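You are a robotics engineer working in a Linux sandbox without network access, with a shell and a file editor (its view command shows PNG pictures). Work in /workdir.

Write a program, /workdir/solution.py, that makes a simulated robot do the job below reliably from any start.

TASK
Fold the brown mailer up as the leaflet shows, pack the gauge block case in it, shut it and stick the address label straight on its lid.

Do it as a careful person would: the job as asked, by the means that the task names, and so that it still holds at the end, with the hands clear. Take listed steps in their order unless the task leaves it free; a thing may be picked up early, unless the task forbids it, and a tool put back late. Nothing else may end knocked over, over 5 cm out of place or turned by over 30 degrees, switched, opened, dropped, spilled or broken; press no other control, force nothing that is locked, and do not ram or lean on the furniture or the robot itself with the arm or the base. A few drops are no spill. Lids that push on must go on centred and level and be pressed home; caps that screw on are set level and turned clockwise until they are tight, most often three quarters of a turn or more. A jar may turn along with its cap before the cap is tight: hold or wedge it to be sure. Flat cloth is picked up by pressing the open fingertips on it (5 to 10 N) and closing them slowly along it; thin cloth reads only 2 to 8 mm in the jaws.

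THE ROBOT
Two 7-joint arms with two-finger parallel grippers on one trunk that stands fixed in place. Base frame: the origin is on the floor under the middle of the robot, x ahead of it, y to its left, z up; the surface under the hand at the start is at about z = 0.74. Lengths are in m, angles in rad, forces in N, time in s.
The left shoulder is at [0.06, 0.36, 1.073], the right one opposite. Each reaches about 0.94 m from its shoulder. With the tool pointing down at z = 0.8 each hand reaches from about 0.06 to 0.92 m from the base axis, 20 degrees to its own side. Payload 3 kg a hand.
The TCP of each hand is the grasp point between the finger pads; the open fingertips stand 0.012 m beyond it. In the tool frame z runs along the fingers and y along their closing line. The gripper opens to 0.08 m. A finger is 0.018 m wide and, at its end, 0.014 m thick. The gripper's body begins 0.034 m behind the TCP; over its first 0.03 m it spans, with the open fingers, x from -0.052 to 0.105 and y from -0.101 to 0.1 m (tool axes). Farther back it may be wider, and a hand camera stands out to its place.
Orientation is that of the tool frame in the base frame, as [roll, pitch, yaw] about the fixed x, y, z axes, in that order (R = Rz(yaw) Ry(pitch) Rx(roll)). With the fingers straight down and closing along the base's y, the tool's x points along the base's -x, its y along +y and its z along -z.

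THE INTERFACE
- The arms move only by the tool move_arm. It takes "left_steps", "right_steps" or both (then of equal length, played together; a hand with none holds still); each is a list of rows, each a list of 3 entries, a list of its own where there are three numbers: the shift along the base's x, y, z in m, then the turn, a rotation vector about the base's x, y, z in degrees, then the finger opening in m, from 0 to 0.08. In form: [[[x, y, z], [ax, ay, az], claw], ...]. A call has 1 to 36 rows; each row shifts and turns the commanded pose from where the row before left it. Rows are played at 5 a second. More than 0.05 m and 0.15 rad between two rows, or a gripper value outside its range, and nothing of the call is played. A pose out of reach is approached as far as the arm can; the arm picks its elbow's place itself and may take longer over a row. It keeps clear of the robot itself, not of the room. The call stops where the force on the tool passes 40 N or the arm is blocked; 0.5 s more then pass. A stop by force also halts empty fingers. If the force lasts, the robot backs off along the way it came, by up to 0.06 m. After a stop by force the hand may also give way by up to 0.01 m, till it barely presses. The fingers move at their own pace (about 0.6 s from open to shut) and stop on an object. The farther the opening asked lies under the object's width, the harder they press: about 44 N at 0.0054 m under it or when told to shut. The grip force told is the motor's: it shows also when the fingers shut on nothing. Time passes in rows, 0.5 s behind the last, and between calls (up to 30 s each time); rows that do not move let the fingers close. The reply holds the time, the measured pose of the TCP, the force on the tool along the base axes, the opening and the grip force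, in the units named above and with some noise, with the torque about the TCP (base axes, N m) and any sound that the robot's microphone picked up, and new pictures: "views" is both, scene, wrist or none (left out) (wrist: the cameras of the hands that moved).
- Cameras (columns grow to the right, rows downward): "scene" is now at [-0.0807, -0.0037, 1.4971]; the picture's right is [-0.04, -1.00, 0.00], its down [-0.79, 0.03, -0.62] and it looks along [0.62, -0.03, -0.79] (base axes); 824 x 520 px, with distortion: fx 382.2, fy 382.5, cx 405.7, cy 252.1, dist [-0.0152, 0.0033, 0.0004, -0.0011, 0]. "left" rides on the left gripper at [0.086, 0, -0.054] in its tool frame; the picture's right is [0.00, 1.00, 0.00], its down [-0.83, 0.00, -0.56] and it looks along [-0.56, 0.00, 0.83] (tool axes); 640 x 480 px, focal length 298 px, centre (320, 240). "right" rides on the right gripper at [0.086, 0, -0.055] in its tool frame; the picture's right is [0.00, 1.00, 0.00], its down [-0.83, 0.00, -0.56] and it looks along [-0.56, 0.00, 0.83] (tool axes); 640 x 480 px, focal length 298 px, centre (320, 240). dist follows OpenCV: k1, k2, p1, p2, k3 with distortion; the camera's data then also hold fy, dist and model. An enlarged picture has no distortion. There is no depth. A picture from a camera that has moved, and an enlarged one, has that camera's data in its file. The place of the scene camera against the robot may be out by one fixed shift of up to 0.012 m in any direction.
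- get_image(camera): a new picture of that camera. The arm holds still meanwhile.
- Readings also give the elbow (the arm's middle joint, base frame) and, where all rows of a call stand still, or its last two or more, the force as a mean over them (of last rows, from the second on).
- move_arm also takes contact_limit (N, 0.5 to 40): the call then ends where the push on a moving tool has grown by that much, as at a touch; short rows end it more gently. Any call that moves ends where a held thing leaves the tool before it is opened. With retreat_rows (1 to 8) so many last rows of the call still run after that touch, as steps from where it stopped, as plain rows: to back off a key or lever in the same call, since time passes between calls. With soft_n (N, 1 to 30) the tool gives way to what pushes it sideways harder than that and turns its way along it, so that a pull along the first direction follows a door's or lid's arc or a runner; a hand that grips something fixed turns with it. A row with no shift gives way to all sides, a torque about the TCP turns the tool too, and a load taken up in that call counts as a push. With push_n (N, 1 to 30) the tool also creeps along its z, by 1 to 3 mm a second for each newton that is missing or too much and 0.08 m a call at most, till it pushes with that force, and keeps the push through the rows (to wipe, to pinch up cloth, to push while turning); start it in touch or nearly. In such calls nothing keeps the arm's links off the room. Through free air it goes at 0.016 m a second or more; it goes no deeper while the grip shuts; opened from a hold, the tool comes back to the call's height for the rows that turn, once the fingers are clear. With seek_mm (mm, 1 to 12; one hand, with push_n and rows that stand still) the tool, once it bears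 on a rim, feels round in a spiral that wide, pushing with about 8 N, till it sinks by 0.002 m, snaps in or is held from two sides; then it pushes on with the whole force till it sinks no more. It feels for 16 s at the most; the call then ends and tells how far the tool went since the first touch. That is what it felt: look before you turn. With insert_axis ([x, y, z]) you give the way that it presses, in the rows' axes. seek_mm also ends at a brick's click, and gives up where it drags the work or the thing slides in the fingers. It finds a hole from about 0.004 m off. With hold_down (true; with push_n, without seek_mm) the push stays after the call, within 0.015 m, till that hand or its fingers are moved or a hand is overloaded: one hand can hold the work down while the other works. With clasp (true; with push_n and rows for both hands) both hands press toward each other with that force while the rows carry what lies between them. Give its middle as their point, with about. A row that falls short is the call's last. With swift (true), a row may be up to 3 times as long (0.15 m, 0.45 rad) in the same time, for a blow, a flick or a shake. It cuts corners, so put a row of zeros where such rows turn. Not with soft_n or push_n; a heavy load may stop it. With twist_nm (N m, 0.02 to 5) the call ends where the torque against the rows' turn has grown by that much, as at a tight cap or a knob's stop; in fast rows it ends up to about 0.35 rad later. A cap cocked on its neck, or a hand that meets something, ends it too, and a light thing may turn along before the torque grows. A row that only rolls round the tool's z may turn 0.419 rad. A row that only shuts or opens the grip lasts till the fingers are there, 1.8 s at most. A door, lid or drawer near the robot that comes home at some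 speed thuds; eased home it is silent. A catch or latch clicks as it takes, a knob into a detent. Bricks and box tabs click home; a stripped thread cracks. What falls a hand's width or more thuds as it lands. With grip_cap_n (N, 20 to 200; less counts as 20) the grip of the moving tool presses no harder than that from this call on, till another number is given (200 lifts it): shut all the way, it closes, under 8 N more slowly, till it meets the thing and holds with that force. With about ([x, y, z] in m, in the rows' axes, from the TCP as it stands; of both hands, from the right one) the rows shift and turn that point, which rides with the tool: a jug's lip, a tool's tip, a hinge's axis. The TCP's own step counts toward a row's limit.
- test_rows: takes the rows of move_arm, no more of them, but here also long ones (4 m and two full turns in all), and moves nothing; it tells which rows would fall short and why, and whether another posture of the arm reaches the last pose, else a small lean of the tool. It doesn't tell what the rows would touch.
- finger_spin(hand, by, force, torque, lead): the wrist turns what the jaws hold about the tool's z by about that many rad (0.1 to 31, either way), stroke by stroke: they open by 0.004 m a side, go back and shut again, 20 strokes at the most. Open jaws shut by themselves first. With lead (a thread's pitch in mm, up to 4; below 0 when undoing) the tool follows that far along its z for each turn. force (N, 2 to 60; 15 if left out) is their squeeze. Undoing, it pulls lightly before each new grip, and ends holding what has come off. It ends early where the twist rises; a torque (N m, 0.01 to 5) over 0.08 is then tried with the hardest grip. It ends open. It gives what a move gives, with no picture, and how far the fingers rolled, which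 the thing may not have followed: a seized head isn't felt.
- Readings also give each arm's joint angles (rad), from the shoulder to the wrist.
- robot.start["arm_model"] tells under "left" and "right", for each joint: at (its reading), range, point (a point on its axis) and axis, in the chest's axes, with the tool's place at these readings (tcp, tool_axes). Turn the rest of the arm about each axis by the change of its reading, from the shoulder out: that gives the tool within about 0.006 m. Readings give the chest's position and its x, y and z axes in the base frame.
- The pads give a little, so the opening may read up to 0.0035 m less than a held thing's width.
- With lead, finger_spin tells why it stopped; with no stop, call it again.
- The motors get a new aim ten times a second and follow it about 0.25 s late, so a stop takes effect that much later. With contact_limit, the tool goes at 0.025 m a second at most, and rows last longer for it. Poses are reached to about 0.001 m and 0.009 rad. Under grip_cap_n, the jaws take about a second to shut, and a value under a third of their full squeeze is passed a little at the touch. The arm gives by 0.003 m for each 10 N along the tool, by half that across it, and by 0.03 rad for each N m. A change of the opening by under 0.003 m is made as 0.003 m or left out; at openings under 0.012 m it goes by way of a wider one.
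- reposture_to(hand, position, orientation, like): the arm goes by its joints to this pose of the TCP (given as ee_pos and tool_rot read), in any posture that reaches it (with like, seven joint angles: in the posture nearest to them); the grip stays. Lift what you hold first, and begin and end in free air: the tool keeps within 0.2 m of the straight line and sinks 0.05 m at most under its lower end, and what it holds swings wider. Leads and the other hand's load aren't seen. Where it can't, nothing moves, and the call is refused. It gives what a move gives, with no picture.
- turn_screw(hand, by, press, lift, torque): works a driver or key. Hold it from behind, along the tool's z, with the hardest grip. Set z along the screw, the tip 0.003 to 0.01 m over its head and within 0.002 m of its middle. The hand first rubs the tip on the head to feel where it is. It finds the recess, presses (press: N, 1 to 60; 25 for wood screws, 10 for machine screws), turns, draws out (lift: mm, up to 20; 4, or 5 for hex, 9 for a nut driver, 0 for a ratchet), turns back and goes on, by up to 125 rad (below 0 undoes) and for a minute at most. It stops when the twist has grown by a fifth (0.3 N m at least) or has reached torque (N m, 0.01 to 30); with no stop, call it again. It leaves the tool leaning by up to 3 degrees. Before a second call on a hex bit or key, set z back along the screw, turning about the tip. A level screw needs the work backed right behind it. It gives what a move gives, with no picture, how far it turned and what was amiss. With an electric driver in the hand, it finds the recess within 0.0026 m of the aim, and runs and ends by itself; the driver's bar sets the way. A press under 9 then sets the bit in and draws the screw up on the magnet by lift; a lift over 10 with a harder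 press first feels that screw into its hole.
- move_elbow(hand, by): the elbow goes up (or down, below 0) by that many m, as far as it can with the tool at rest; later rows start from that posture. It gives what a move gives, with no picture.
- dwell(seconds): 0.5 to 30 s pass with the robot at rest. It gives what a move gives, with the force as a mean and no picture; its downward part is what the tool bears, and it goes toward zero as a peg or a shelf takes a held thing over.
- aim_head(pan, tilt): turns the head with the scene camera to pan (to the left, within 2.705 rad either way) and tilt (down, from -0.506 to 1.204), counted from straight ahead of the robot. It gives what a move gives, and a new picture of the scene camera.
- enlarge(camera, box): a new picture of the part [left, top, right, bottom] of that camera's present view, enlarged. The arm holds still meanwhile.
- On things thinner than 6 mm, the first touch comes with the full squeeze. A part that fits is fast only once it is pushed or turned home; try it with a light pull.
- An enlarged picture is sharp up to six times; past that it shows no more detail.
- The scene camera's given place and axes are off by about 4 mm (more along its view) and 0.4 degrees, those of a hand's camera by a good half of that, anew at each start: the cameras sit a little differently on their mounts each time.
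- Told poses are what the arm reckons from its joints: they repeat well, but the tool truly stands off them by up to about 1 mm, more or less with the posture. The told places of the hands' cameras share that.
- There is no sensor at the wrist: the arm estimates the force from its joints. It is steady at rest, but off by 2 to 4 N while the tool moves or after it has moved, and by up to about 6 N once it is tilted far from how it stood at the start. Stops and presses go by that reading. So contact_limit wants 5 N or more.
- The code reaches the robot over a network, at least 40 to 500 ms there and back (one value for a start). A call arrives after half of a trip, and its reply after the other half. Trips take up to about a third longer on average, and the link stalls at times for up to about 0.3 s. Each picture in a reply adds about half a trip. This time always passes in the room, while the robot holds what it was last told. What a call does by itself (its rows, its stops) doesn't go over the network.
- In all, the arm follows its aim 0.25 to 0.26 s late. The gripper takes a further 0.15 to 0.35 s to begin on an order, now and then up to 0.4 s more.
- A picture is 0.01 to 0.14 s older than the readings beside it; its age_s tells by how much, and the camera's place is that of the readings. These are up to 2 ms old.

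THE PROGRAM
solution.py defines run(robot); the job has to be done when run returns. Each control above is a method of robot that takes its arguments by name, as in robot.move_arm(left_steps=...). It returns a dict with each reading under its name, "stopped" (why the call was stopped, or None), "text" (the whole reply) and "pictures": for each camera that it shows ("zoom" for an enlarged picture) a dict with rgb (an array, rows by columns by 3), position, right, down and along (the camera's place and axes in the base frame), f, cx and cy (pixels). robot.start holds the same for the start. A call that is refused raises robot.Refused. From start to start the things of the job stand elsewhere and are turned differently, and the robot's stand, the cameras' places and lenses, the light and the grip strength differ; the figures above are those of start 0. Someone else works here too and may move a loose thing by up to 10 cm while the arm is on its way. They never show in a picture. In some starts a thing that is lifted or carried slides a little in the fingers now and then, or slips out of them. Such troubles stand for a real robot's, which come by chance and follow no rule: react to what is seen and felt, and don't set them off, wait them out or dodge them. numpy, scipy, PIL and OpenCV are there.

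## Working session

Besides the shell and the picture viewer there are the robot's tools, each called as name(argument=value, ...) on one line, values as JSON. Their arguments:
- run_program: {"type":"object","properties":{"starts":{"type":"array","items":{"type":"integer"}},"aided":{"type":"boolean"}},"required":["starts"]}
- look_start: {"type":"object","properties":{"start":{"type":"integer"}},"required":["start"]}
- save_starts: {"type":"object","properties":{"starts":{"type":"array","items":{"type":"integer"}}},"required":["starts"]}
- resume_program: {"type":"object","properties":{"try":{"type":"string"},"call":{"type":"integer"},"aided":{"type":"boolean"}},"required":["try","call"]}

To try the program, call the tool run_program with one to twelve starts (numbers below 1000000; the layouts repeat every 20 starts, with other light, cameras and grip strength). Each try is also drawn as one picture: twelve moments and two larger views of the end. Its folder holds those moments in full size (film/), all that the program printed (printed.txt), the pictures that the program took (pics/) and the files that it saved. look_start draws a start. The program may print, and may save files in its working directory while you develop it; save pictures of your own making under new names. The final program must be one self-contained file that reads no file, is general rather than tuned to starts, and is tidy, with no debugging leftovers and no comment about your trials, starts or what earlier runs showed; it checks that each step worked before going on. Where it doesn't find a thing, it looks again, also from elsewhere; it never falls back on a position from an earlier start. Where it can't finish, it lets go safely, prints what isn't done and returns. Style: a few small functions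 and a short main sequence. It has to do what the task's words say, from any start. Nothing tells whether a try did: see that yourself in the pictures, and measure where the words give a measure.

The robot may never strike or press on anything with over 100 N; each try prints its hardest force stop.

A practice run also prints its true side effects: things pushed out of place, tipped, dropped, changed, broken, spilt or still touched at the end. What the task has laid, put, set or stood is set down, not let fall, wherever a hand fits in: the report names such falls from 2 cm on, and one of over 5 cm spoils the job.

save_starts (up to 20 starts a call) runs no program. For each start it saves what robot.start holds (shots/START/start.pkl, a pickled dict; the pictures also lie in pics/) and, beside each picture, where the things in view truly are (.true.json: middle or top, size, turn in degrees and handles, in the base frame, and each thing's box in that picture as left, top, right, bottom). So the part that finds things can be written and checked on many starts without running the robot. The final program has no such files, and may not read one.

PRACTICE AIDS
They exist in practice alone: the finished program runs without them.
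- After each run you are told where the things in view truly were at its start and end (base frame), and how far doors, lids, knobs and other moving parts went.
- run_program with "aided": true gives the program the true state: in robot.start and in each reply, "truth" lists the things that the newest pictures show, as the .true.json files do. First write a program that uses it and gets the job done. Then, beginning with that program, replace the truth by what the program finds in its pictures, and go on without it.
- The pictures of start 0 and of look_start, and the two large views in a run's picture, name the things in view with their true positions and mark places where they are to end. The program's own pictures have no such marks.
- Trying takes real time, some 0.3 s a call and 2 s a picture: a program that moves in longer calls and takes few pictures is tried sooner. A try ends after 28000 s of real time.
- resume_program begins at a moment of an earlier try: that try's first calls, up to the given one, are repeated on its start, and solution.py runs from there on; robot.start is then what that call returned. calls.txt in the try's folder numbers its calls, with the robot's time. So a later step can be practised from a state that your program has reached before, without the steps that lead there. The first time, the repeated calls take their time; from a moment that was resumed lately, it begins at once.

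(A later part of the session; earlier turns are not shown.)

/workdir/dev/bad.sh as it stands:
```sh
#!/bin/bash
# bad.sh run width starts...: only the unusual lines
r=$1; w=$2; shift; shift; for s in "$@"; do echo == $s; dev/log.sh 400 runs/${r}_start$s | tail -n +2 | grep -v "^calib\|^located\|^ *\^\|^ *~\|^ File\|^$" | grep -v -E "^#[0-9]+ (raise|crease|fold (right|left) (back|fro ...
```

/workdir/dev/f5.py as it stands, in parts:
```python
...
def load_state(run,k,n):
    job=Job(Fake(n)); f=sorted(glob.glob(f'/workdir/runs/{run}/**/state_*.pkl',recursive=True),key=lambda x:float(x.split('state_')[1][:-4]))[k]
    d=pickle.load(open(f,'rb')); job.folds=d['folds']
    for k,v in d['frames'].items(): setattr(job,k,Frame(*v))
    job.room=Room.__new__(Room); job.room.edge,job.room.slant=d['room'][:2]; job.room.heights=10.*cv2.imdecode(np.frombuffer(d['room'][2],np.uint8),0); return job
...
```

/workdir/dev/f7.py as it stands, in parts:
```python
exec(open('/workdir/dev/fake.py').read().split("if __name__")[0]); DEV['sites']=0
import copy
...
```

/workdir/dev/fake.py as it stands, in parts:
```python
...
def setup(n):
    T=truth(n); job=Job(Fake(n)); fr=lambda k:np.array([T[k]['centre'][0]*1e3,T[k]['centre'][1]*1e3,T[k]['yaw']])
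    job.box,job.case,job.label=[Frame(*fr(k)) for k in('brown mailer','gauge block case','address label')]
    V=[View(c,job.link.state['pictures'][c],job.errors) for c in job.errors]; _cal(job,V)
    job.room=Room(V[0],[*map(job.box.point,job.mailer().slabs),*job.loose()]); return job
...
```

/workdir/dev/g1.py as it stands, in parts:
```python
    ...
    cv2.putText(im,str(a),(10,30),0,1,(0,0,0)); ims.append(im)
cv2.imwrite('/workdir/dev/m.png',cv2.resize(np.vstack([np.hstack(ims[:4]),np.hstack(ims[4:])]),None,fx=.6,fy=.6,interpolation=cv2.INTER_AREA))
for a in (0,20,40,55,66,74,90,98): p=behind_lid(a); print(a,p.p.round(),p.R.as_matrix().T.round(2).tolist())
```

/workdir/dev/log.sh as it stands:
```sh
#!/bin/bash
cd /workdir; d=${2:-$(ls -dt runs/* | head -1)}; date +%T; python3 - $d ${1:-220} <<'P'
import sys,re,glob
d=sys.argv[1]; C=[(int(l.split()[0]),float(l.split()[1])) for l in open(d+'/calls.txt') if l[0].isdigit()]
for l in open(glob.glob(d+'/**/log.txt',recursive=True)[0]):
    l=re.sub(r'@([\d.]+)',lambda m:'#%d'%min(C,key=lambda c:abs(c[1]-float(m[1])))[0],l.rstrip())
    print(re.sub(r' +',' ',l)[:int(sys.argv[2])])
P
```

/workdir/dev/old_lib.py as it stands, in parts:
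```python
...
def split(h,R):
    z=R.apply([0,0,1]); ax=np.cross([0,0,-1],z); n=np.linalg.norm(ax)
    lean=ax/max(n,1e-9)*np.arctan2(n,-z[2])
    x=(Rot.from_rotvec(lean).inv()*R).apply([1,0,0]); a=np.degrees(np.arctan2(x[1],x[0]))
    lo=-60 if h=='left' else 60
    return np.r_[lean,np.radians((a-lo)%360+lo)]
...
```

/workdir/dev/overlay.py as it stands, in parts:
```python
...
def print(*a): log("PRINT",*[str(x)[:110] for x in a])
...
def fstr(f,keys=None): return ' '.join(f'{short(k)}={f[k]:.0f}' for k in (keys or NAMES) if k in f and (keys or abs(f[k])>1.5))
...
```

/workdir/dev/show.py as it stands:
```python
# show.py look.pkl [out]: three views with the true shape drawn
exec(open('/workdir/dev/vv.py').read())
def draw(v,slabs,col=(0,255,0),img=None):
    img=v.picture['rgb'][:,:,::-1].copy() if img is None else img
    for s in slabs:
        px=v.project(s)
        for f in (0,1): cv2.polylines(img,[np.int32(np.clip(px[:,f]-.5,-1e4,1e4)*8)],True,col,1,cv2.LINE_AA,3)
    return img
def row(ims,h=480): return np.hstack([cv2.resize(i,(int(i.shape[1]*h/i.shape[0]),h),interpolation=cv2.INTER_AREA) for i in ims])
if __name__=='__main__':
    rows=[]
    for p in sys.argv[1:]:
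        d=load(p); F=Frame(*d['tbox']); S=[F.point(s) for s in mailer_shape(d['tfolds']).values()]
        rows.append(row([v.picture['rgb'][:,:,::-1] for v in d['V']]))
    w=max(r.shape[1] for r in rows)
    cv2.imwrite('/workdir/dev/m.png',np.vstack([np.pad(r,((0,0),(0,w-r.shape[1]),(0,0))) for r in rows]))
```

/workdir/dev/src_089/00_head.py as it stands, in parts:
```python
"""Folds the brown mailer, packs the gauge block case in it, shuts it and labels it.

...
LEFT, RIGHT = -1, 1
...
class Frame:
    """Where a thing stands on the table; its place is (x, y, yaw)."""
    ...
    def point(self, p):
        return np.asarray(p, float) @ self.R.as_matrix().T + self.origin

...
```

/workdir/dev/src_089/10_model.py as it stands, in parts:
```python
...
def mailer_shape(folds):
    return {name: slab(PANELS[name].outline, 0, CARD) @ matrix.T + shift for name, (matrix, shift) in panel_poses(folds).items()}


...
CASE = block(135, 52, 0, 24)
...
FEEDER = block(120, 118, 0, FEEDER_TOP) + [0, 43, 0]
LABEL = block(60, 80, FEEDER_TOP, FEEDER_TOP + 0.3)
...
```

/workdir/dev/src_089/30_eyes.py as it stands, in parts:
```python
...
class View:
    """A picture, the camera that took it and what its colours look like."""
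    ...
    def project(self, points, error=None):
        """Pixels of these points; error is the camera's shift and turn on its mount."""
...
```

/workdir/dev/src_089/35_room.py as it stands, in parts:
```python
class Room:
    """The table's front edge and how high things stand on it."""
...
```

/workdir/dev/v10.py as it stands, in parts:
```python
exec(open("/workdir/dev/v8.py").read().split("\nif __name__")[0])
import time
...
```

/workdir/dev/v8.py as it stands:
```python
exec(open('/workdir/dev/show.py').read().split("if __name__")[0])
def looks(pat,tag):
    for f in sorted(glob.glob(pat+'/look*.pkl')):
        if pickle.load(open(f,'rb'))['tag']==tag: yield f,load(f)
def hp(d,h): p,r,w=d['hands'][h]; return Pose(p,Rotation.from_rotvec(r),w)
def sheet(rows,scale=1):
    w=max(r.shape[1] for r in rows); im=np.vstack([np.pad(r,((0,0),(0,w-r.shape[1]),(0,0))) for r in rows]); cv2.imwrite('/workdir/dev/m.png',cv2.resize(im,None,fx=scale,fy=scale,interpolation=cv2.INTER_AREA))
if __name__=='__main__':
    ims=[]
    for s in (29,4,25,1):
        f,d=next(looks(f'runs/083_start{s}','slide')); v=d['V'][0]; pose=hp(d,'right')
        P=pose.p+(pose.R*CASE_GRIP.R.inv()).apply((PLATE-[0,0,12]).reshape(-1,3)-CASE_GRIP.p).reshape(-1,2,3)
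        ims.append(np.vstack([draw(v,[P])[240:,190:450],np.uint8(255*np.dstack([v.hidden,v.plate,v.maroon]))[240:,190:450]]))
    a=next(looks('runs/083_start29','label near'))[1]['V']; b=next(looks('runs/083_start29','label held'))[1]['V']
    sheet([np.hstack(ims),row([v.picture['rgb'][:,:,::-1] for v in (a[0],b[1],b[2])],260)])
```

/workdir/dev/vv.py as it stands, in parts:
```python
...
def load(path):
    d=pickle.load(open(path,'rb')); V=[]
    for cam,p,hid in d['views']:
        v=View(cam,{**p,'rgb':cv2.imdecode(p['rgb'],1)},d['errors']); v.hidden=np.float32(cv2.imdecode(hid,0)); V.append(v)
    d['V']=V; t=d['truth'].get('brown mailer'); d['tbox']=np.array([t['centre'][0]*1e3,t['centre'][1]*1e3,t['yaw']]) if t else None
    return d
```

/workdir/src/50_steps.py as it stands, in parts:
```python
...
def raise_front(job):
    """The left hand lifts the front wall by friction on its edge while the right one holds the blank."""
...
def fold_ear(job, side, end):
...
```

```bash
cd /workdir; cat runs/090_start82/printed.txt | tail -8 | cut -c1-250; tail -3 runs/090_start82/calls.txt | cut -c1-200; dev/log.sh 200 runs/090_start82 | tail -4; for s in 93 80; do dev/bad.sh 090 170 $s | grep -v "MOVED\|JUMP" | sed -n '/left wing/,$p' | head -24; done
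```

```text
200 376.5 s enlarge
201 376.8 s get_image
202 377.1 s get_image
#91 raise front wall: FW=45 err [0.5 0.3 0.2] F 29
#116 crease front wall: FW=87 LFE=-18 RFE=-18 err [0.4 0.2 0.1] F 21
#150 raise back wall: BW=18 err [-0.1 0.3 -0.1] F 23
#199 crease back wall: BW=86 LBE=-12 RBE=-12 err [ 0.3 -0.3 -0.2] F 24
#601 fold left wing: LLW=93 err [0.2 0.6 0.1] F 9
#624 pack case: moved err [-0.8 0.3 -0.4] F 3
 dragged
 dragged
 dragged
 dragged
PRINT pack the case: there is no room to grip the case
 at FW=90 BW=90 LBE=89 LFE=89 LOW=90 LWT=79 LIW=100 LLW=93 RBE=89 RFE=89 ROW=90 RWT=81 RIW=98 RLW=94 [381 77 -69] [-313.7 139 300 ] [4.4 0.4 0.5] [330.1 110.1 260.3] [-1.
#708 pack case: moved err [-0.7 0.3 -0.5] F 15
 dragged
 dragged
 dragged
 dragged
PRINT pack the case: there is no room to grip the case
 at FW=90 BW=90 LBE=89 LFE=89 LOW=90 LWT=79 LIW=100 LLW=93 RBE=89 RFE=89 ROW=90 RWT=81 RIW=98 RLW=94 [381 77 -69] [-314.2 138.4 299.8] [3.2 0.3 0.6] [330.9 119.2 259.8] [
#789 pack case: moved err [-0.7 0.3 -0.5] F 12
 dragged
 dragged
 dragged
 dragged
PRINT pack the case: there is no room to grip the case
 at FW=90 BW=90 LBE=89 LFE=89 LOW=90 LWT=79 LIW=100 LLW=93 RBE=89 RFE=89 ROW=90 RWT=81 RIW=98 RLW=94 [381 77 -69] [-313.9 138.5 300 ] [4.2 0.1 0.5] [328.3 121.6 260 ] [-0
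#869 pack case: moved err [-0.8 0.3 -0.5] F 12
 dragged
#556 fold left wing: LLW=93 err [-0.4 0.9 -0.3] F 5
#579 pack case: moved err [-1.1 0.5 -0.1] F 3
 dragged
 dragged
 slide -1.49 true [ 3 -0.1 -7.3] 10
 confirm pack case 0.44
PRINT pack the case: the mailer seems to have been moved
 at pack_case:1494 confirm:1859 FW=90 BW=90 LBE=89 LFE=89 LOW=89 LWT=86 LIW=93 LLW=93 RBE=89 RFE=89 ROW=89 RWT=85 RIW=94 RLW=94 [449 -5 -68] [-405.2 138.5 300 ] [-0.4 -0.
#651 pack case: moved err [-1 1.4 -0.1] F 11
#675 pack case: moved err [-0.8 0.7 0.4] F 3
 dragged
PRINT pack the case: the gauge block case is not to be seen
 at pack_case:1485 take_case:1466 FW=90 BW=90 LBE=89 LFE=89 LOW=89 LWT=86 LIW=93 LLW=93 RBE=89 RFE=89 ROW=89 RWT=85 RIW=94 RLW=94 [409 -25 -70] [-419.4 147.3 300 ] [-0.2 
#755 pack case: moved err [-0.7 0.7 0.5] F 12
PRINT pack the case: the gauge block case is not to be seen
 at pack_case:1485 take_case:1466 FW=90 BW=90 LBE=89 LFE=89 LOW=89 LWT=86 LIW=93 LLW=93 RBE=89 RFE=89 ROW=89 RWT=85 RIW=94 RLW=94 [409 -25 -70] [-419.6 147.1 299.9] [-0.3
#805 pack case: moved err [-0.7 0.7 0.4] F 3
PRINT pack the case: the gauge block case is not to be seen
 at pack_case:1485 take_case:1466 FW=90 BW=90 LBE=89 LFE=89 LOW=89 LWT=86 LIW=93 LLW=93 RBE=89 RFE=89 ROW=89 RWT=85 RIW=94 RLW=94 [409 -25 -70] [-419.4 147.7 300 ] [-0.4 
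#855 pack case: moved err [-0.8 0.8 0.4] F 3
PRINT pack the case: the gauge block case is not to be seen
 at pack_case:1485 take_case:1466 FW=90 BW=90 LBE=89 LFE=89 LOW=89 LWT=86 LIW=93 LLW=93 RBE=89 RFE=89 ROW=89 RWT=85 RIW=94 RLW=94 [409 -25 -70] [-419.2 147.3 300.1] [-1 0
#905 pack case: moved err [-0.7 0.7 0.5] F 3
GAVE UP pack the case every try to pack the case failed
```

```bash
cd /workdir; dev/log.sh 170 runs/090_start91 | sed -n '/fold tuck flap/,$p' | grep -v "l \[.*L=.*\]$" | head -20;  dev/log.sh 170 runs/090_start91 | sed -n '/fold tuck flap/,$p' | head -24; awk '{print $(NF-1)}' dev/f7.out | sort | uniq -c; grep -v " ok " dev/f7.out
```

```text
#816 fold tuck flap: L=1 TF=63 err [1.2 1. 0.3] F 8
 #822 r [191.1 -33. 300.1] f [-2.7 -1.1 1.3] w 40.00 L=1 TF=63 BW=90 [427. 47. -72.]
 #828 r [ 0.1 -7.6 238.6] f [-2.3 1.7 1.1] w 40.00 L=1 TF=63 BW=90 [427. 47. -72.]
 #829 r [ 0.1 21.2 185.9] f [-2.3 -0.3 2.2] w 40.00 L=1 TF=63 BW=90 [427. 47. -72.]
 #833 r [ -0.2 -90.8 90.1] f [-1.2 1.8 -0.1] w 40.00 L=68 TF=102 BW=92 [427. 47. -72.]
#842 shut lid: L=70 TF=102 err [ 0.6 1. -0. ] F 25
 #846 r [ 456.6 -142.5 300. ] f [-0.4 2.6 0.8] w 79.90 L=70 TF=102 BW=92 [427. 47. -72.]
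#861 shut lid: L=70 TF=102 err [ 1.1 1.1 -0.3] TF102+8 F 25
 #865 r [ 456.1 -142.8 300. ] f [-0.9 2.5 1.3] w 79.90 L=70 TF=102 BW=92 [426. 46. -72.]
#880 shut lid: L=70 TF=102 err [ 1.2 1.6 -0.4] LLW95-9 F 25
 #884 r [ 455.7 -144.1 299.5] f [-0.4 1.2 1.6] w 79.90 L=70 TF=102 BW=92 [425. 44. -72.]
#899 shut lid: L=70 TF=102 err [ 0.8 0.8 -0.5] LLW95-11 F 25
 #903 r [ 454.5 -145.4 300.5] f [-1.4 1.6 0.6] w 79.90 L=70 TF=102 BW=92 [425. 44. -72.]
#918 shut lid: L=70 TF=102 err [1.3 1. 0.1] TF102+7 LLW95-11 F 23
GAVE UP shut the lid every try to shut the lid failed
END addre [-174. 217.4 75. ] 11.00 0 gauge [ 8.2 13.2 15. ] -6.00 0 L=70 TF=102 FW=89 BW=91
#816 fold tuck flap: L=1 TF=63 err [1.2 1. 0.3] F 8
 #820 l [-189. 92.2 299.7] f [ 1.5 0.4 -1.2] w 79.90 L=1 TF=63 BW=90 [427. 47. -72.]
 #822 r [191.1 -33. 300.1] f [-2.7 -1.1 1.3] w 40.00 L=1 TF=63 BW=90 [427. 47. -72.]
 #824 l [-20.1 109.4 154.9] f [2.1 1.7 0.6] w 79.90 L=1 TF=63 BW=90 [427. 47. -72.]
 #826 l [-20.4 108.6 114.7] f [ 1.4 0.7 -0.4] w 79.90 L=1 TF=63 BW=90 [427. 47. -72.]
 #827 l [ 0.7 72.4 71.9] f [1.6 1.5 0. ] w 79.90 L=1 TF=63 BW=90 [427. 47. -72.]
 #828 r [ 0.1 -7.6 238.6] f [-2.3 1.7 1.1] w 40.00 L=1 TF=63 BW=90 [427. 47. -72.]
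 #829 r [ 0.1 21.2 185.9] f [-2.3 -0.3 2.2] w 40.00 L=1 TF=63 BW=90 [427. 47. -72.]
 #830 l [ 0.7 66. 72.3] f [ 1.1 -0.1 -0.5] w 79.90 r [ -0.2 13.2 153.1] f [-0.8 0.1 5.4] w 40.00 L=7 TF=111 BW=90 [427. 47. -72.]
 #831 l [ 2.4 49.9 70.9] f [2.7 3.7 1.5] w 79.90 r [ -0.6 -53.7 84. ] f [-2.5 -1. 1.4] w 40.00 L=49 TF=115 BW=92 [427. 47. -72.]
 #832 l [ 4.5 46. 66.5] f [0.1 2.6 6.5] w 79.90 r [ -0. -61.7 69.8] f [-3.3 -1.8 0. ] w 40.00 L=67 TF=107 BW=92 [427. 47. -72.]
 #833 r [ -0.2 -90.8 90.1] f [-1.2 1.8 -0.1] w 40.00 L=68 TF=102 BW=92 [427. 47. -72.]
 #834 l [ 6.2 45.7 67.4] f [-5.6 3.1 23.7] w 79.10 L=71 TF=102 BW=92 [427. 47. -72.]
 #836 l [ 3.1 53.2 70.9] f [ 1.2 0.4 -0.9] w 79.90 L=70 TF=102 BW=92 [427. 47. -72.]
#842 shut lid: L=70 TF=102 err [ 0.6 1. -0. ] F 25
 #846 r [ 456.6 -142.5 300. ] f [-0.4 2.6 0.8] w 79.90 L=70 TF=102 BW=92 [427. 47. -72.]
 #848 l [-190.1 92.4 300.1] f [ 1.1 1.1 -0.7] w 79.90 L=70 TF=102 BW=92 [427. 47. -72.]
 #850 l [ -7.1 70. 164.3] f [ 0.6 0.1 -0.3] w 79.90 L=70 TF=102 BW=92 [427. 47. -72.]
 #852 l [ -6.5 70.3 124.3] f [1.3 1.1 0.2] w 79.90 L=70 TF=102 BW=92 [427. 47. -72.]
 #853 l [ 3. 50.9 69. ] f [ 1.1 0.4 -0.4] w 79.90 L=70 TF=102 BW=92 [427. 47. -72.]
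 #854 l [ 6. 45.1 67.6] f [-7.2 3.8 23.6] w 78.80 L=71 TF=102 BW=92 [426. 46. -72.]
 #856 l [ 3.5 52.6 70. ] f [ 0.5 0.3 -0.1] w 79.90 L=70 TF=102 BW=92 [426. 46. -72.]
#861 shut lid: L=70 TF=102 err [ 1.1 1.1 -0.3] TF102+8 F 25
 #865 r [ 456.1 -142.8 300. ] f [-0.9 2.5 1.3] w 79.90 L=70 TF=102 BW=92 [426. 46. -72.]
      8 blank
     72 ok
10 10 [ 362.   59. -102.] -> [ 362.   59. -102.] stages 1 there is no room to shift the blank 8s
22 2 [585. -95.  45.] -> [585. -95.  45.] stages 1 there is no room to shift the blank 19s
36 16 [491. 127. 130.] -> [445. 115. 169.] stages 3 there is no room to shift the blank 68s
38 18 [512.  17. 139.] -> [432.  17. 192.] stages 3 there is no room to shift the blank 50s
50 10 [374.  58. -95.] -> [374.  58. -95.] stages 1 there is no room to shift the blank 9s
62 2 [599. -81. 104.] -> [599. -76.  69.] stages 2 there is no room to shift the blank 33s
68 8 [ 415. -116.   41.] -> [ 415. -116.   41.] stages 1 there is no room to shift the blank 9s
70 10 [407.  38. 137.] -> [324.  65. 137.] stages 3 there is no room to shift the blank 59s
```

```bash
cd /workdir; dmesg 2>/dev/null | tail -3; cat /sys/fs/cgroup/memory.events 2>/dev/null; cat /sys/fs/cgroup/memory.max /sys/fs/cgroup/memory.peak 2>/dev/null; for d in runs/085_* runs/088_* runs/090_*; do echo -n "${d#runs/} "; grep -h "^ *slide" $d/log.txt | tail -1 | tr -d '\n' | tr -s ' '; grep -h "^END" $d/log.txt | tail -1 | sed 's/.*gauge//' | tr -s ' '; done 2>/dev/null | grep slide
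```

```text
085_start40  slide -5.88 true [-1.1 0.2 -0.6] 39 [ 4.2 10.2 15. ] -6.00 0 L=92 TF=88 FW=89 BW=91
085_start42  slide 1.42 true [ 3.5 -0.6 -0.4] 0 [411.2 276.5 12. ] 64.00 0 L=0 TF=1 FW=90 BW=90
085_start43  slide -7.58 true [-1.6 -0.6 0.6] 38 [ 4.6 15.4 15. ] -8.00 0 L=92 TF=88 FW=89 BW=91
085_start59 088_start61  slide -7.09 true [-3.1 1.3 -3.7] 40 [ 5.1 12.1 15. ] -8.00 0 L=72 TF=101 FW=89 BW=90
088_start62  slide -1.02 true [ 2. -0.3 0.9] 38 [ 5.2 10.1 15. ] -7.00 0 L=53 TF=51 FW=91 BW=91
088_start67 088_start69  slide -3.22 true [-0.6 -0.3 -0.8] 38 [ 3.1 11.6 15. ] -6.00 0 L=92 TF=88 FW=89 BW=91
088_start71  slide -5.88 true [-1.7 0.7 0.1] 39 [ 6. 10.8 15. ] -8.00 0 L=53 TF=50 FW=91 BW=91
088_start72  slide -3.07 true [-1. -0.4 -0.7] 39 [ 3.3 11.5 15. ] -6.00 0 L=92 TF=88 FW=89 BW=91
088_start73  slide -4.59 true [-1.2 0. -1.1] 38 [ 6.2 18. 15. ] -6.00 0 L=53 TF=51 FW=91 BW=91
088_start74  slide -6.14 true [ 0.3 0.1 -2.6] 40 [ 7.2 18. 15. ] -6.00 0 L=92 TF=88 FW=89 BW=91
088_start75  slide 0.92 true [ 2.4 -0. 0.1] 39 [ 6.4 12.6 15. ] -7.00 0 L=53 TF=52 FW=91 BW=91
088_start76  slide -1.43 true [-1.1 0.1 -1.2] 39 [ 0.5 14.3 15. ] -7.00 0 L=92 TF=88 FW=89 BW=91
088_start79  slide -1.42 true [-0.5 -0.5 -0.6] 38 [ 4.3 7.4 15. ] -6.00 0 L=53 TF=50 FW=91 BW=91
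090_start80  slide -1.49 true [ 3. -0.1 -7.3] 10 [ 95.5 124.9 12. ] -6.00 0 L=-0 TF=1 FW=90 BW=90
090_start82 090_start84  slide -4.17 true [-0.3 -0.8 0.3] 38 [ 2.6 8.6 15. ] -6.00 0 L=92 TF=88 FW=89 BW=91
090_start85  slide -3.57 true [-0.6 0.5 -1. ] 38 [ 8. 11. 15.] -4.00 0 L=92 TF=88 FW=89 BW=91
090_start86  slide -5.63 true [-1.6 0.3 -0.6] 38 [ 1.9 10. 15. ] -4.00 0 L=92 TF=88 FW=89 BW=91
090_start87  slide -3.32 true [-1.2 0.1 0.6] 39 [ 3.7 9.1 15. ] -5.00 0 L=92 TF=88 FW=89 BW=91
090_start88  slide -8.68 true [-1.4 1.8 -2.1] 40 [ 3.9 12.4 15. ] -7.00 0 L=92 TF=88 FW=89 BW=91
090_start90  slide -6.73 true [-0.7 0.9 1.1] 38 [ 3.7 11.4 15. ] -4.00 0 L=92 TF=88 FW=89 BW=91
090_start91  slide -7.03 true [-0.6 -0.3 -3.6] 41 [ 8.2 13.2 15. ] -6.00 0 L=70 TF=102 FW=89 BW=91
090_start97  slide -3.18 true [-0.5 2.1 -0.9] 39 [ 5.2 12.3 15. ] -6.00 0 L=92 TF=88 FW=89 BW=91
090_start98  slide -2.69 true [ 1.8 -0.7 -2.5] 40 [ 5.9 7.3 15. ] -6.00 0 L=92 TF=88 FW=89 BW=91
```

```bash
cd /workdir; for s in 87 98 85 86 88 90 97 84; do dev/bad.sh 090 130 $s | grep -v "MOVED\|JUMP\|^ #[0-9]* [lr] \[\|wing:\|^END\|slide\|label on lid\|roll .* wall: .OW=\(89\|90\)\|fold tuck\|pack case: moved\|stick label on: moved"; done
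```

```text
== 87
 ease None left 0.12 1
#442 >> stopped in row 18 (left hand): the held thing left the tool
#452 >> heard: click, click
#489 >> stopped in row 2 (right hand): the held thing left the tool
#502 >> stopped in row 4 (right hand): force at 40 N
#505 >> heard: click, click
 dragged
 confirm pack case 0.69
#666 shut lid: L=88 TF=91 err [-2.1 -0.1 0.2] TF91-16 F 10
#685 shut lid: L=90 TF=89 err [-2.3 -0.9 0.6] TF89-10 F 6
 label left [-1.9 -1.5 44.5] -91.00 -90 52 w 0.50
#742 press label down: L=92 err [-1.8 -1.3 0.7] TF88-8 F 14
== 98
 table right -2.00 [ 0.7 -0.8 -0.8]
 table left -2.00 [-1.5 0.7 0.9]
 table left -2.00 [-0.3 -0.8 1 ]
 table right -2.00 [-0.7 -0.3 0.8]
 table left -2.00 [-0 0.8 0.4]
#523 >> stopped in row 3 (left hand): force at 40 N
#545 >> stopped in row 2 (left hand): force at 40 N
#551 >> stopped in row 1 (left hand): force at 40 N
#557 >> stopped in row 3 (left hand): force at 40 N
#570 roll left wall: LOW=0 LWT=1 LIW=1 err [-0.4 0.5 0.3] F 28
#592 >> stopped in row 12 (left hand): the held thing left the tool
#594 >> stopped in row 7 (left hand): the held thing left the tool
#601 >> heard: click, click
#658 >> stopped in row 12 (right hand): the held thing left the tool
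#668 >> heard: click, click
 dragged
 confirm pack case 0.69
PRINT pack the case: there is no room to shift the case
 at pack_case:1485 take_case:1470 FW=90 BW=90 LBE=89 LFE=89 LOW=90 LWT=82 LIW=98 LLW=94 RBE=89 RFE=89 ROW=89 RWT=86 RIW=93 RLW=92 
 confirm pack case 0.64
#941 shut lid: L=87 TF=92 err [ 0.2 -0.8 -0 ] TF92-13 F 7
 label left [-0.5 -0.6 42.1] -82.00 278 52 w 0.20
#998 press label down: L=92 err [ 0.7 -3 0.2] TF88-8 ROW89+14 F 9
== 85
 table right -2.00 [-0.6 -0.4 1 ]
#448 >> stopped in row 18 (left hand): the held thing left the tool
#451 >> stopped in row 9 (left hand): the held thing left the tool
#464 >> heard: click, click
#506 >> heard: click, click
 dragged
 confirm pack case 0.70
#692 shut lid: L=88 TF=91 err [-1.3 0.9 0.2] TF91-9 LLW94-9 F 7
 label left [-1.7 -2.6 41.9] -89.00 -89 52 w 0.20
#749 press label down: L=92 err [-1.1 0.3 0.2] TF88-8 LLW94-9 F 12
== 86
PRINT fold the right front ear: there is nothing under the fingers
 at FW=88 BW=81 LBE=-13 LFE=-21 LOW=-11 LWT=-9 LIW=-2 RBE=89 RFE=-21 [408 186 -88] [-158.9 -0 1.1] [-4 1.1 11 ] [ 105.3 -115.1 259
 ease fold left back ear left 0.14 13
#420 >> left hand out of reach, : row 4 (row 4: joint 1, 7 at its end (1 is at the shoulder); short by 0.016 m and 0.0 rad)
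#422 >> left hand out of reach, : row 1 (row 1: joint 1, 7 at its end (1 is at the shoulder); short by 0.019 m and 0.0 rad)
#424 >> left hand out of reach, : row 1 (row 1: joint 1, 7 at its end (1 is at the shoulder); short by 0.018 m and 0.0 rad)
#427 >> left hand out of reach, : row 1 (row 1: joint 1, 7 at its end (1 is at the shoulder); short by 0.026 m and 0.0 rad)
#429 >> left hand out of reach, : row 1 (row 1: joint 1, 7 at its end (1 is at the shoulder); short by 0.025 m and 0.0 rad)
#431 >> left hand out of reach, : row 1 (row 1: joint 1, 7 at its end (1 is at the shoulder); short by 0.021 m and 0.017 rad)
#539 >> heard: click, click
#597 >> stopped in row 18 (right hand): the held thing left the tool
#614 >> stopped in row 3 (right hand): force at 42 N
#620 >> stopped in row 2 (right hand): force at 41 N
#622 >> heard: click, click
 confirm pack case 0.70
#790 shut lid: L=87 TF=93 err [ 0.1 0.4 -0.3] TF93-7 F 10
 label left [ 2.1 1.5 41.4] -66.00 -66 52 w 0.30
#847 press label down: L=92 err [-0.2 0.3 0.3] F 12
== 88
 ease fold right front ear left 0.18 1
 ease fold left back ear left 0.28 33
 confirm fold left back ear 0.65
#438 >> stopped in row 5 (left hand): the held thing left the tool
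#440 >> stopped in row 14 (left hand): the held thing left the tool
#444 >> stopped in row 1 (left hand): the held thing left the tool
#452 >> heard: click, click
 table right -1.50 [ 1.4 -0.9 5.7]
#491 >> stopped in row 1 (right hand): force at 44 N
#493 >> heard: click, click
#493 >> stopped in row 2 (right hand): the held thing left the tool
#663 shut lid: L=87 TF=93 err [ 0.3 -0.9 0.2] F 10
 label left [ 1.5 2.4 42.2] -68.00 -69 52 w 0.50
#720 press label down: L=92 err [-0.1 -0.1 -0.1] F 5
== 90
 table left -2.00 [-1 0.3 2.7]
#365 >> left hand out of reach, : row 3 (row 3: the arm would meet the robot's body; short by 0.007 m and 0.0 rad)
#414 >> left hand out of reach, : row 4 (row 4: joint 6, 7 at its end (1 is at the shoulder); short by 0.01 m and 0.017 rad)
PRINT fold the left front ear: left hand out of reach, approached as far as the arm can: row 4 (row 4: joi
 at fold_ear:1120 FW=83 BW=81 LBE=89 LFE=89 RBE=89 RFE=90 [ 420 -40 -104] [-112.1 -21.4 85.4] [-0.9 2.1 0.9] [117 -0.3 17.5] [ 1.3
#418 >> left hand out of reach, : row 2 (row 2: joint 6, 7 at its end (1 is at the shoulder); short by 0.011 m and 0.017 rad)
#423 >> right hand out of reach, : row 7 (row 7: joint 5, 6 at its end (1 is at the shoulder); short by 0.011 m and 0.0 rad)
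#425 >> right hand out of reach, : row 1 (row 1: joint 5, 6 at its end (1 is at the shoulder); short by 0.028 m and 0.0 rad)
#427 >> right hand out of reach, : row 1 (row 1: joint 5, 6 at its end (1 is at the shoulder); short by 0.02 m and 0.0 rad)
#433 >> left hand out of reach, : row 2 (row 2: joint 6, 7 at its end (1 is at the shoulder); short by 0.011 m and 0.017 rad)
#437 >> left hand out of reach, : row 1 (row 1: joint 6, 7 at its end (1 is at the shoulder); short by 0.018 m and 0.017 rad)
#439 >> left hand out of reach, : row 1 (row 1: joint 6, 7 at its end (1 is at the shoulder); short by 0.021 m and 0.017 rad)
#441 >> left hand out of reach, : row 1 (row 1: joint 6, 7 at its end (1 is at the shoulder); short by 0.019 m and 0.0 rad)
#443 >> left hand out of reach, : row 1 (row 1: joint 6, 7 at its end (1 is at the shoulder); short by 0.019 m and 0.017 rad)
#445 >> left hand out of reach, : row 1 (row 1: joint 6, 7 at its end (1 is at the shoulder); short by 0.019 m and 0.017 rad)
#447 >> left hand out of reach, : row 1 (row 1: joint 6, 7 at its end (1 is at the shoulder); short by 0.02 m and 0.0 rad)
#497 >> stopped in row 18 (left hand): the held thing left the tool
#510 >> heard: click, click
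#568 >> stopped in row 18 (right hand): the held thing left the tool
#577 >> heard: click, click
 dragged
 dragged
#801 shut lid: L=88 TF=91 err [ 0.2 0.7 -0.5] LLW96-10 F 13
 label left [-1 -1.7 41.2] -70.00 -70 52 w 0.30
#858 press label down: L=92 err [ 0.1 0.8 -0.1] LLW96-11 F 12
== 97
#421 >> stopped in row 1 (left hand): the held thing left the tool
#428 >> heard: click, click
#500 >> heard: click, click
 dragged
 dragged
 confirm pack case 0.69
#698 shut lid: L=87 TF=92 err [-0.8 0.6 0.3] TF92-12 LLW93-7 F 9
 label left [ 2.3 2.9 45.7] -80.00 -80 52 w 0.30
#755 press label down: L=92 err [-1.3 1.4 0.2] LLW93-7 F 13
== 84
#396 >> heard: click, click
#438 >> heard: click, click
 dragged
 dragged
#638 shut lid: L=87 TF=93 err [1.8 1.5 0.2] TF93-8 F 10
 label left [-4.2 -1.3 39.4] -73.00 -73 52 w 0.30
#695 press label down: L=92 err [ 1.5 0.8 -0.3] F 12
```

```bash
cd /workdir; ls -la --time-style=full-iso runs/090_start82/ | awk '{print $5,$7,$9}' | tail -12; cat > dev/f9.py <<'E'
exec(open('/workdir/dev/f5.py').read().split("\n_h=")[0])
import resource
job=load_state('090_start82',-1,2); DEV['step']='ear'; builtins.print(job.box.place,fstr(job.folds)); t=time.time()
fold_ear(job,RIGHT,1); builtins.print(time.time()-t,resource.getrusage(0).ru_maxrss/1e3)
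job=setup(18); raise_front(job); builtins.print(time.time()-t,resource.getrusage(0).ru_maxrss/1e3)
E
sed -i '1s/.*/exec(open("\/workdir\/dev\/fake.py").read().split("\\nif __name__")[0])/' dev/f5.py; timeout 300 python3 dev/f9.py
```

```text
1468690 00:39:44.391287518 look11.pkl
422487 00:39:55.235858245 look12.pkl
1450507 00:41:12.792963279 look13.pkl
4096 00:41:03.765882357 pics
0 00:32:01.066341914 printed.txt
92965 00:32:00.668553148 solution.py
2835 00:34:53.193176845 state_120.4.pkl
2835 00:36:00.792182245 state_169.3.pkl
2855 00:37:11.556909057 state_220.0.pkl
2865 00:38:54.925429566 state_280.9.pkl
2865 00:39:44.392703008 state_317.0.pkl
2885 00:41:12.799640178 state_376.4.pkl
[ 469.3 -106.3  -90.2] FW=88 BW=87 LBE=-12 LFE=-18 RBE=-12 RFE=-19
   site ear [ 469.3 -106.3  -90.2] -> [481.  -23.3 -90. ] -0.68 1.0
3.1830251216888428 549.108
   site ear [491.4  65.4 126.1] -> [477.  -23.3 -90. ] -5.3 1.0
   site ear [487.7  53.8 145.9] -> [477.  -23.3 -90. ] -4.3 1.0
   site ear [439.9  32.2 180.7] -> [437. -40. -90.] -2.57 1.0
   site ear [439.3  10.4 215.4] -> [437. -40. -90.] -0.83 1.0
69.99269700050354 549.108
```

```bash
cd /workdir; dev/log.sh 190 runs/090_start86 | sed -n '4,16p'; echo; dev/log.sh 190 runs/090_start98 | grep -B3 -A4 "#523"; echo; cat > dev/st.py <<'E'
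import pickle,glob,sys,numpy as np
for f in sorted(glob.glob(f'/workdir/runs/{sys.argv[1]}/state_*.pkl'),key=lambda x:float(x.split('state_')[1][:-4])):
    d=pickle.load(open(f,'rb')); print(f.split('state_')[1][:-4],d['frames']['box'].round().astype(int).tolist(),end='; ')
print()
E
python3 dev/st.py 090_start86; python3 dev/st.py 090_start90; python3 dev/st.py 090_start98
```

```text
located address label [526.3 206.6 -95. ] err [0.3 1.6 0. ]
#90 raise front wall: FW=43 err [-0.6 -0.2 -0.3] F 25
#114 crease front wall: FW=88 LFE=-21 RFE=-21 err [-0.7 -0.4 0.5] F 20
#149 raise back wall: BW=18 err [ 0.1 -0.5 -0.2] F 22
#198 crease back wall: BW=87 LBE=-13 RBE=-13 err [-0.1 -0.7 0. ] F 25
#247 fold right back ear: RBE=89 err [-0.5 -0.2 -0.2] F 20
PRINT Trying to fold the right front ear: there is nothing under the fingers
 at FW=88 BW=81 LBE=-13 LFE=-21 LOW=-11 LWT=-9 LIW=-2 RBE=89 RFE=-21 [408. 186. -88.] [-158.9 -0. 1.1] [-4. 1.1 11. ] [ 105.3 -115.1 259.7] [ 1. -0.7 -0.1]
#302 fold right front ear: RFE=-21 err [-0.1 1.3 0.5] F 12
#352 fold right front ear: RFE=90 err [ 0.1 0.2 -0.1] F 20
 ease fold left back ear left 0.14 13
#420 >> left hand out of reach, : row 4 (row 4: joint 1, 7 at its end (1 is at the shoulder); short by 0.016 m and 0.0 rad)
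#422 >> left hand out of reach, : row 1 (row 1: joint 1, 7 at its end (1 is at the shoulder); short by 0.019 m and 0.0 rad)

#397 fold right front ear: RFE=90 err [ 0.9 0.1 -0.2] F 20
#446 fold left back ear: LBE=88 err [-0.4 -0.2 -0.2] F 19
#472 fold left front ear: LFE=88 err [-0.4 0.9 -0.3] F 19
#523 >> stopped in row 3 (left hand): force at 40 N
#545 >> stopped in row 2 (left hand): force at 40 N
#551 >> stopped in row 1 (left hand): force at 40 N
#557 >> stopped in row 3 (left hand): force at 40 N
#570 roll left wall: LOW=0 LWT=1 LIW=1 err [-0.4 0.5 0.3] F 28

121.3 [373, -37, -90]; 170.3 [371, -37, -90]; 221.8 [371, -37, -90]; 286.4 [371, -37, -90]; 325.5 [320, -107, -111]; 385.3 [319, -106, -111]; 424.6 [381, -56, -83]; 476.2 [380, -55, -83]; 518.4 [411, 161, -87]; 570.2 [412, 166, -86]; 612.2 [411, 94, -86]; 669.2 [412, 94, -86]; 713.3 [411, 159, -87]; 758.9 [391, 159, -90]; 827.9 [391, 159, -90]; 871.5 [429, -41, -93]; 928.0 [429, -41, -94]; 967.3 [491, -57, -73]; 1055.6 [489, -57, -73]; 1094.5 [461, -24, -93]; 1208.6 [460, -24, -93]; 1262.3 [459, -24, -94]; 1314.2 [459, -25, -93]; 1355.1 [441, -23, -66]; 1408.2 [439, -24, -66]; 1450.1 [439, -23, -66]; 1516.5 [438, -25, -66]; 1585.4 [438, -24, -68]; 1630.9 [439, -24, -68]; 
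140.7 [344, 48, -99]; 203.6 [328, -1, -85]; 255.8 [327, -1, -85]; 309.4 [326, -1, -85]; 350.8 [411, 43, -97]; 415.1 [411, 43, -97]; 457.2 [330, 10, -111]; 519.7 [329, 10, -111]; 565.9 [412, 161, -90]; 620.0 [411, 161, -90]; 680.5 [411, 162, -90]; 724.9 [432, 160, -73]; 785.9 [432, 160, -73]; 831.2 [420, -41, -104]; 935.3 [420, -41, -104]; 977.5 [381, 78, -104]; 1075.2 [380, 78, -104]; 1121.9 [542, 43, -69]; 1212.0 [542, 42, -70]; 1253.0 [501, 43, -90]; 1306.1 [501, 43, -90]; 1361.0 [499, 43, -90]; 1405.3 [361, 60, -70]; 1542.4 [359, 59, -71]; 1585.6 [359, 59, -71]; 1653.7 [360, 60, -70]; 1723.7 [360, 60, -72]; 1770.7 [360, 61, -72]; 
126.3 [486, 56, 144]; 195.8 [444, 45, 177]; 265.7 [424, 19, 195]; 326.4 [428, 7, 214]; 391.3 [428, -14, 246]; 438.4 [426, -14, 246]; 486.6 [427, -14, 246]; 544.5 [427, -14, 246]; 583.8 [421, -56, 267]; 642.7 [419, -56, 266]; 679.2 [422, -23, 270]; 728.4 [421, -23, 270]; 771.7 [652, -23, 246]; 828.5 [653, -23, 247]; 869.3 [500, -74, 253]; 918.7 [501, -74, 253]; 974.0 [501, -74, 253]; 1011.2 [512, -22, 287]; 1149.4 [513, -23, 287]; 1235.6 [512, -23, 287]; 1274.0 [501, 27, 270]; 1361.2 [503, 27, 270]; 1411.4 [501, 28, 270]; 1461.7 [500, 28, 271]; 1563.1 [615, -15, 260]; 1603.4 [473, 28, 280]; 1626.6 [473, 27, 280]; 1668.0 [581, 76, 277]; 1718.7 [580, 75, 277]; 1759.2 [580, 75, 277]; 1823.5 [581, 74, 278]; 1888.1 [582, 72, 277]; 1931.5 [583, 73, 277]; 
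```

```bash
cd /workdir; cat > dev/m2.py <<'E'
exec(open("/workdir/dev/fake.py").read().split("\nif __name__")[0])
ims=[]
for n in map(int,sys.argv[1:]):
    job=setup(n); v=View('scene',job.link.state['pictures']['scene'],job.errors)
    X,Y=np.meshgrid(np.arange(1000,200,-3.),np.arange(620,-620,-3.),indexing='ij'); px=v.project(np.dstack([X,Y,0*X])).astype(np.float32)
    im=cv2.remap(v.picture['rgb'][:,:,::-1].copy(),px,None,cv2.INTER_LINEAR)
    H=job.room.heights[np.clip((X/5).astype(int),0,199),np.clip(((Y+750)/5).astype(int),0,279)]
    for z,c in((5,(0,255,0)),(65,(0,255,255)),(165,(0,0,255))): cv2.drawContours(im,cv2.findContours(np.uint8(H>z),cv2.RETR_LIST,cv2.CHAIN_APPROX_NONE)[0],-1,c,1)
    for y in (200,300,400): cv2.line(im,(int((620-y)/3),255),(int((620-y)/3),267),(255,0,0),1)
    cv2.putText(im,str(n),(5,22),0,.8,(255,0,255),2); ims.append(im)
cv2.imwrite('/workdir/dev/m.png',np.vstack([np.hstack(ims[i:i+4]) for i in range(0,len(ims),4)]))
E
python3 dev/m2.py $(seq 0 19)
```

```text
(no output)
```

View /workdir/dev/m.png

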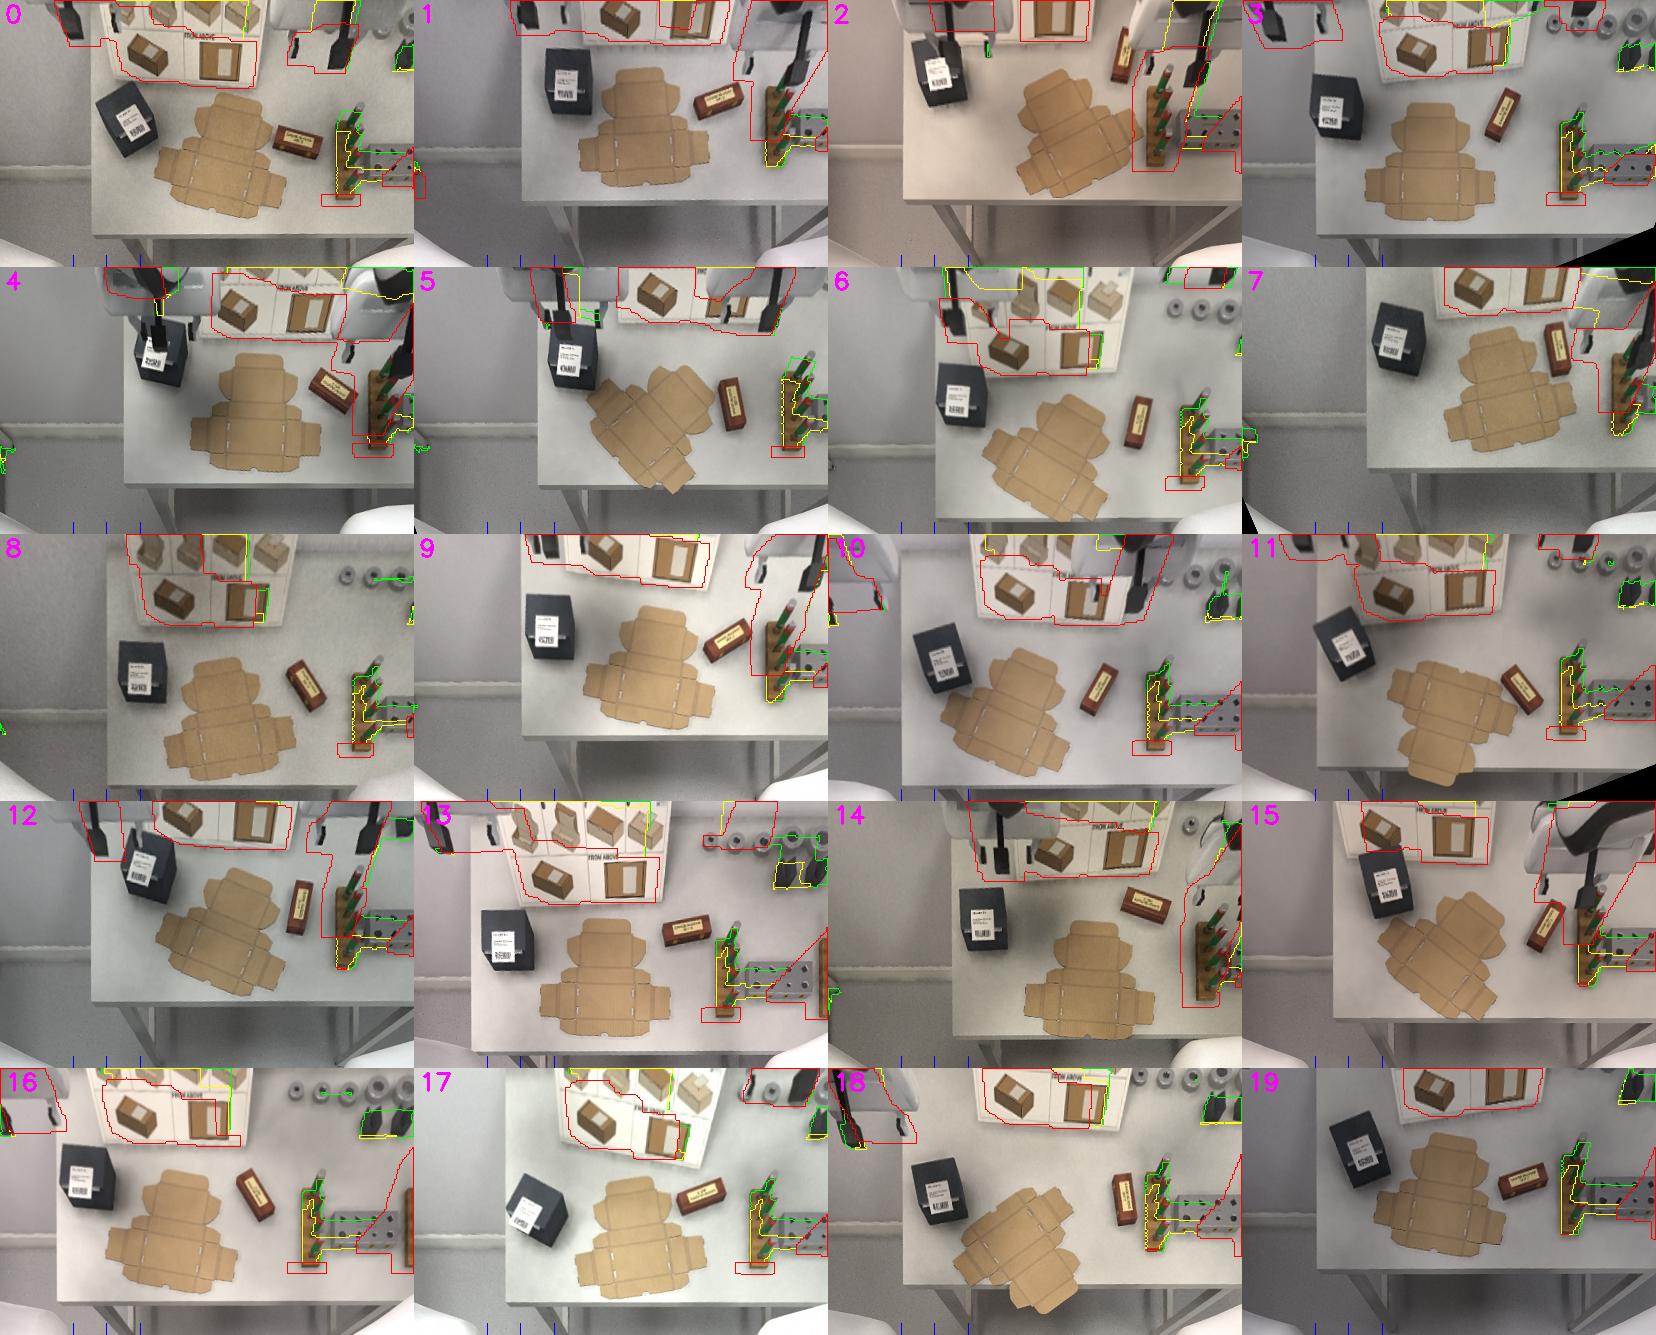

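```bash
cd /workdir; cat > dev/m3.py <<'E'
exec(open("/workdir/dev/v8.py").read().split("\nif __name__")[0])
ims=[]
for r in sys.argv[1:]:
    d=load(f'/workdir/runs/{r}/look01.pkl'); v=d['V'][0]
    s=pickle.load(open(sorted(glob.glob(f'/workdir/runs/{r}/state_*.pkl'),key=lambda x:float(x.split('state_')[1][:-4]))[0],'rb'))
    v.errors.update(s['errors']); T=d['truth']; fr=lambda k:Frame(T[k]['centre'][0]*1e3,T[k]['centre'][1]*1e3,T[k]['yaw'])
    box,case,label=map(fr,('brown mailer','gauge block case','address label'))
    room=Room(v,[*map(box.point,mailer_shape({}).values()),case.point(CASE),label.point(FEEDER),label.point(LABEL*[1.4,1.3,1])])
    X,Y=np.meshgrid(np.arange(1000,200,-3.),np.arange(620,-620,-3.),indexing='ij'); px=v.project(np.dstack([X,Y,0*X])).astype(np.float32)
    im=cv2.remap(v.picture['rgb'][:,:,::-1].copy(),px,None,cv2.INTER_LINEAR)
    H=room.heights[np.clip((X/5).astype(int),0,199),np.clip(((Y+750)/5).astype(int),0,279)]
    for z,c in((5,(0,255,0)),(65,(0,255,255)),(165,(0,0,255))): cv2.drawContours(im,cv2.findContours(np.uint8(H>z),cv2.RETR_LIST,cv2.CHAIN_APPROX_NONE)[0],-1,c,1)
    cv2.putText(im,r[-2:],(5,22),0,.8,(255,0,255),2); ims.append(im)
cv2.imwrite('/workdir/dev/m.png',np.vstack([np.hstack(ims[i:i+4]) for i in range(0,len(ims),4)]))
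E
python3 dev/m3.py 090_start{87,98,82,93,80,91,85,86,88,90,97,84}
```

```text
(no output)
```

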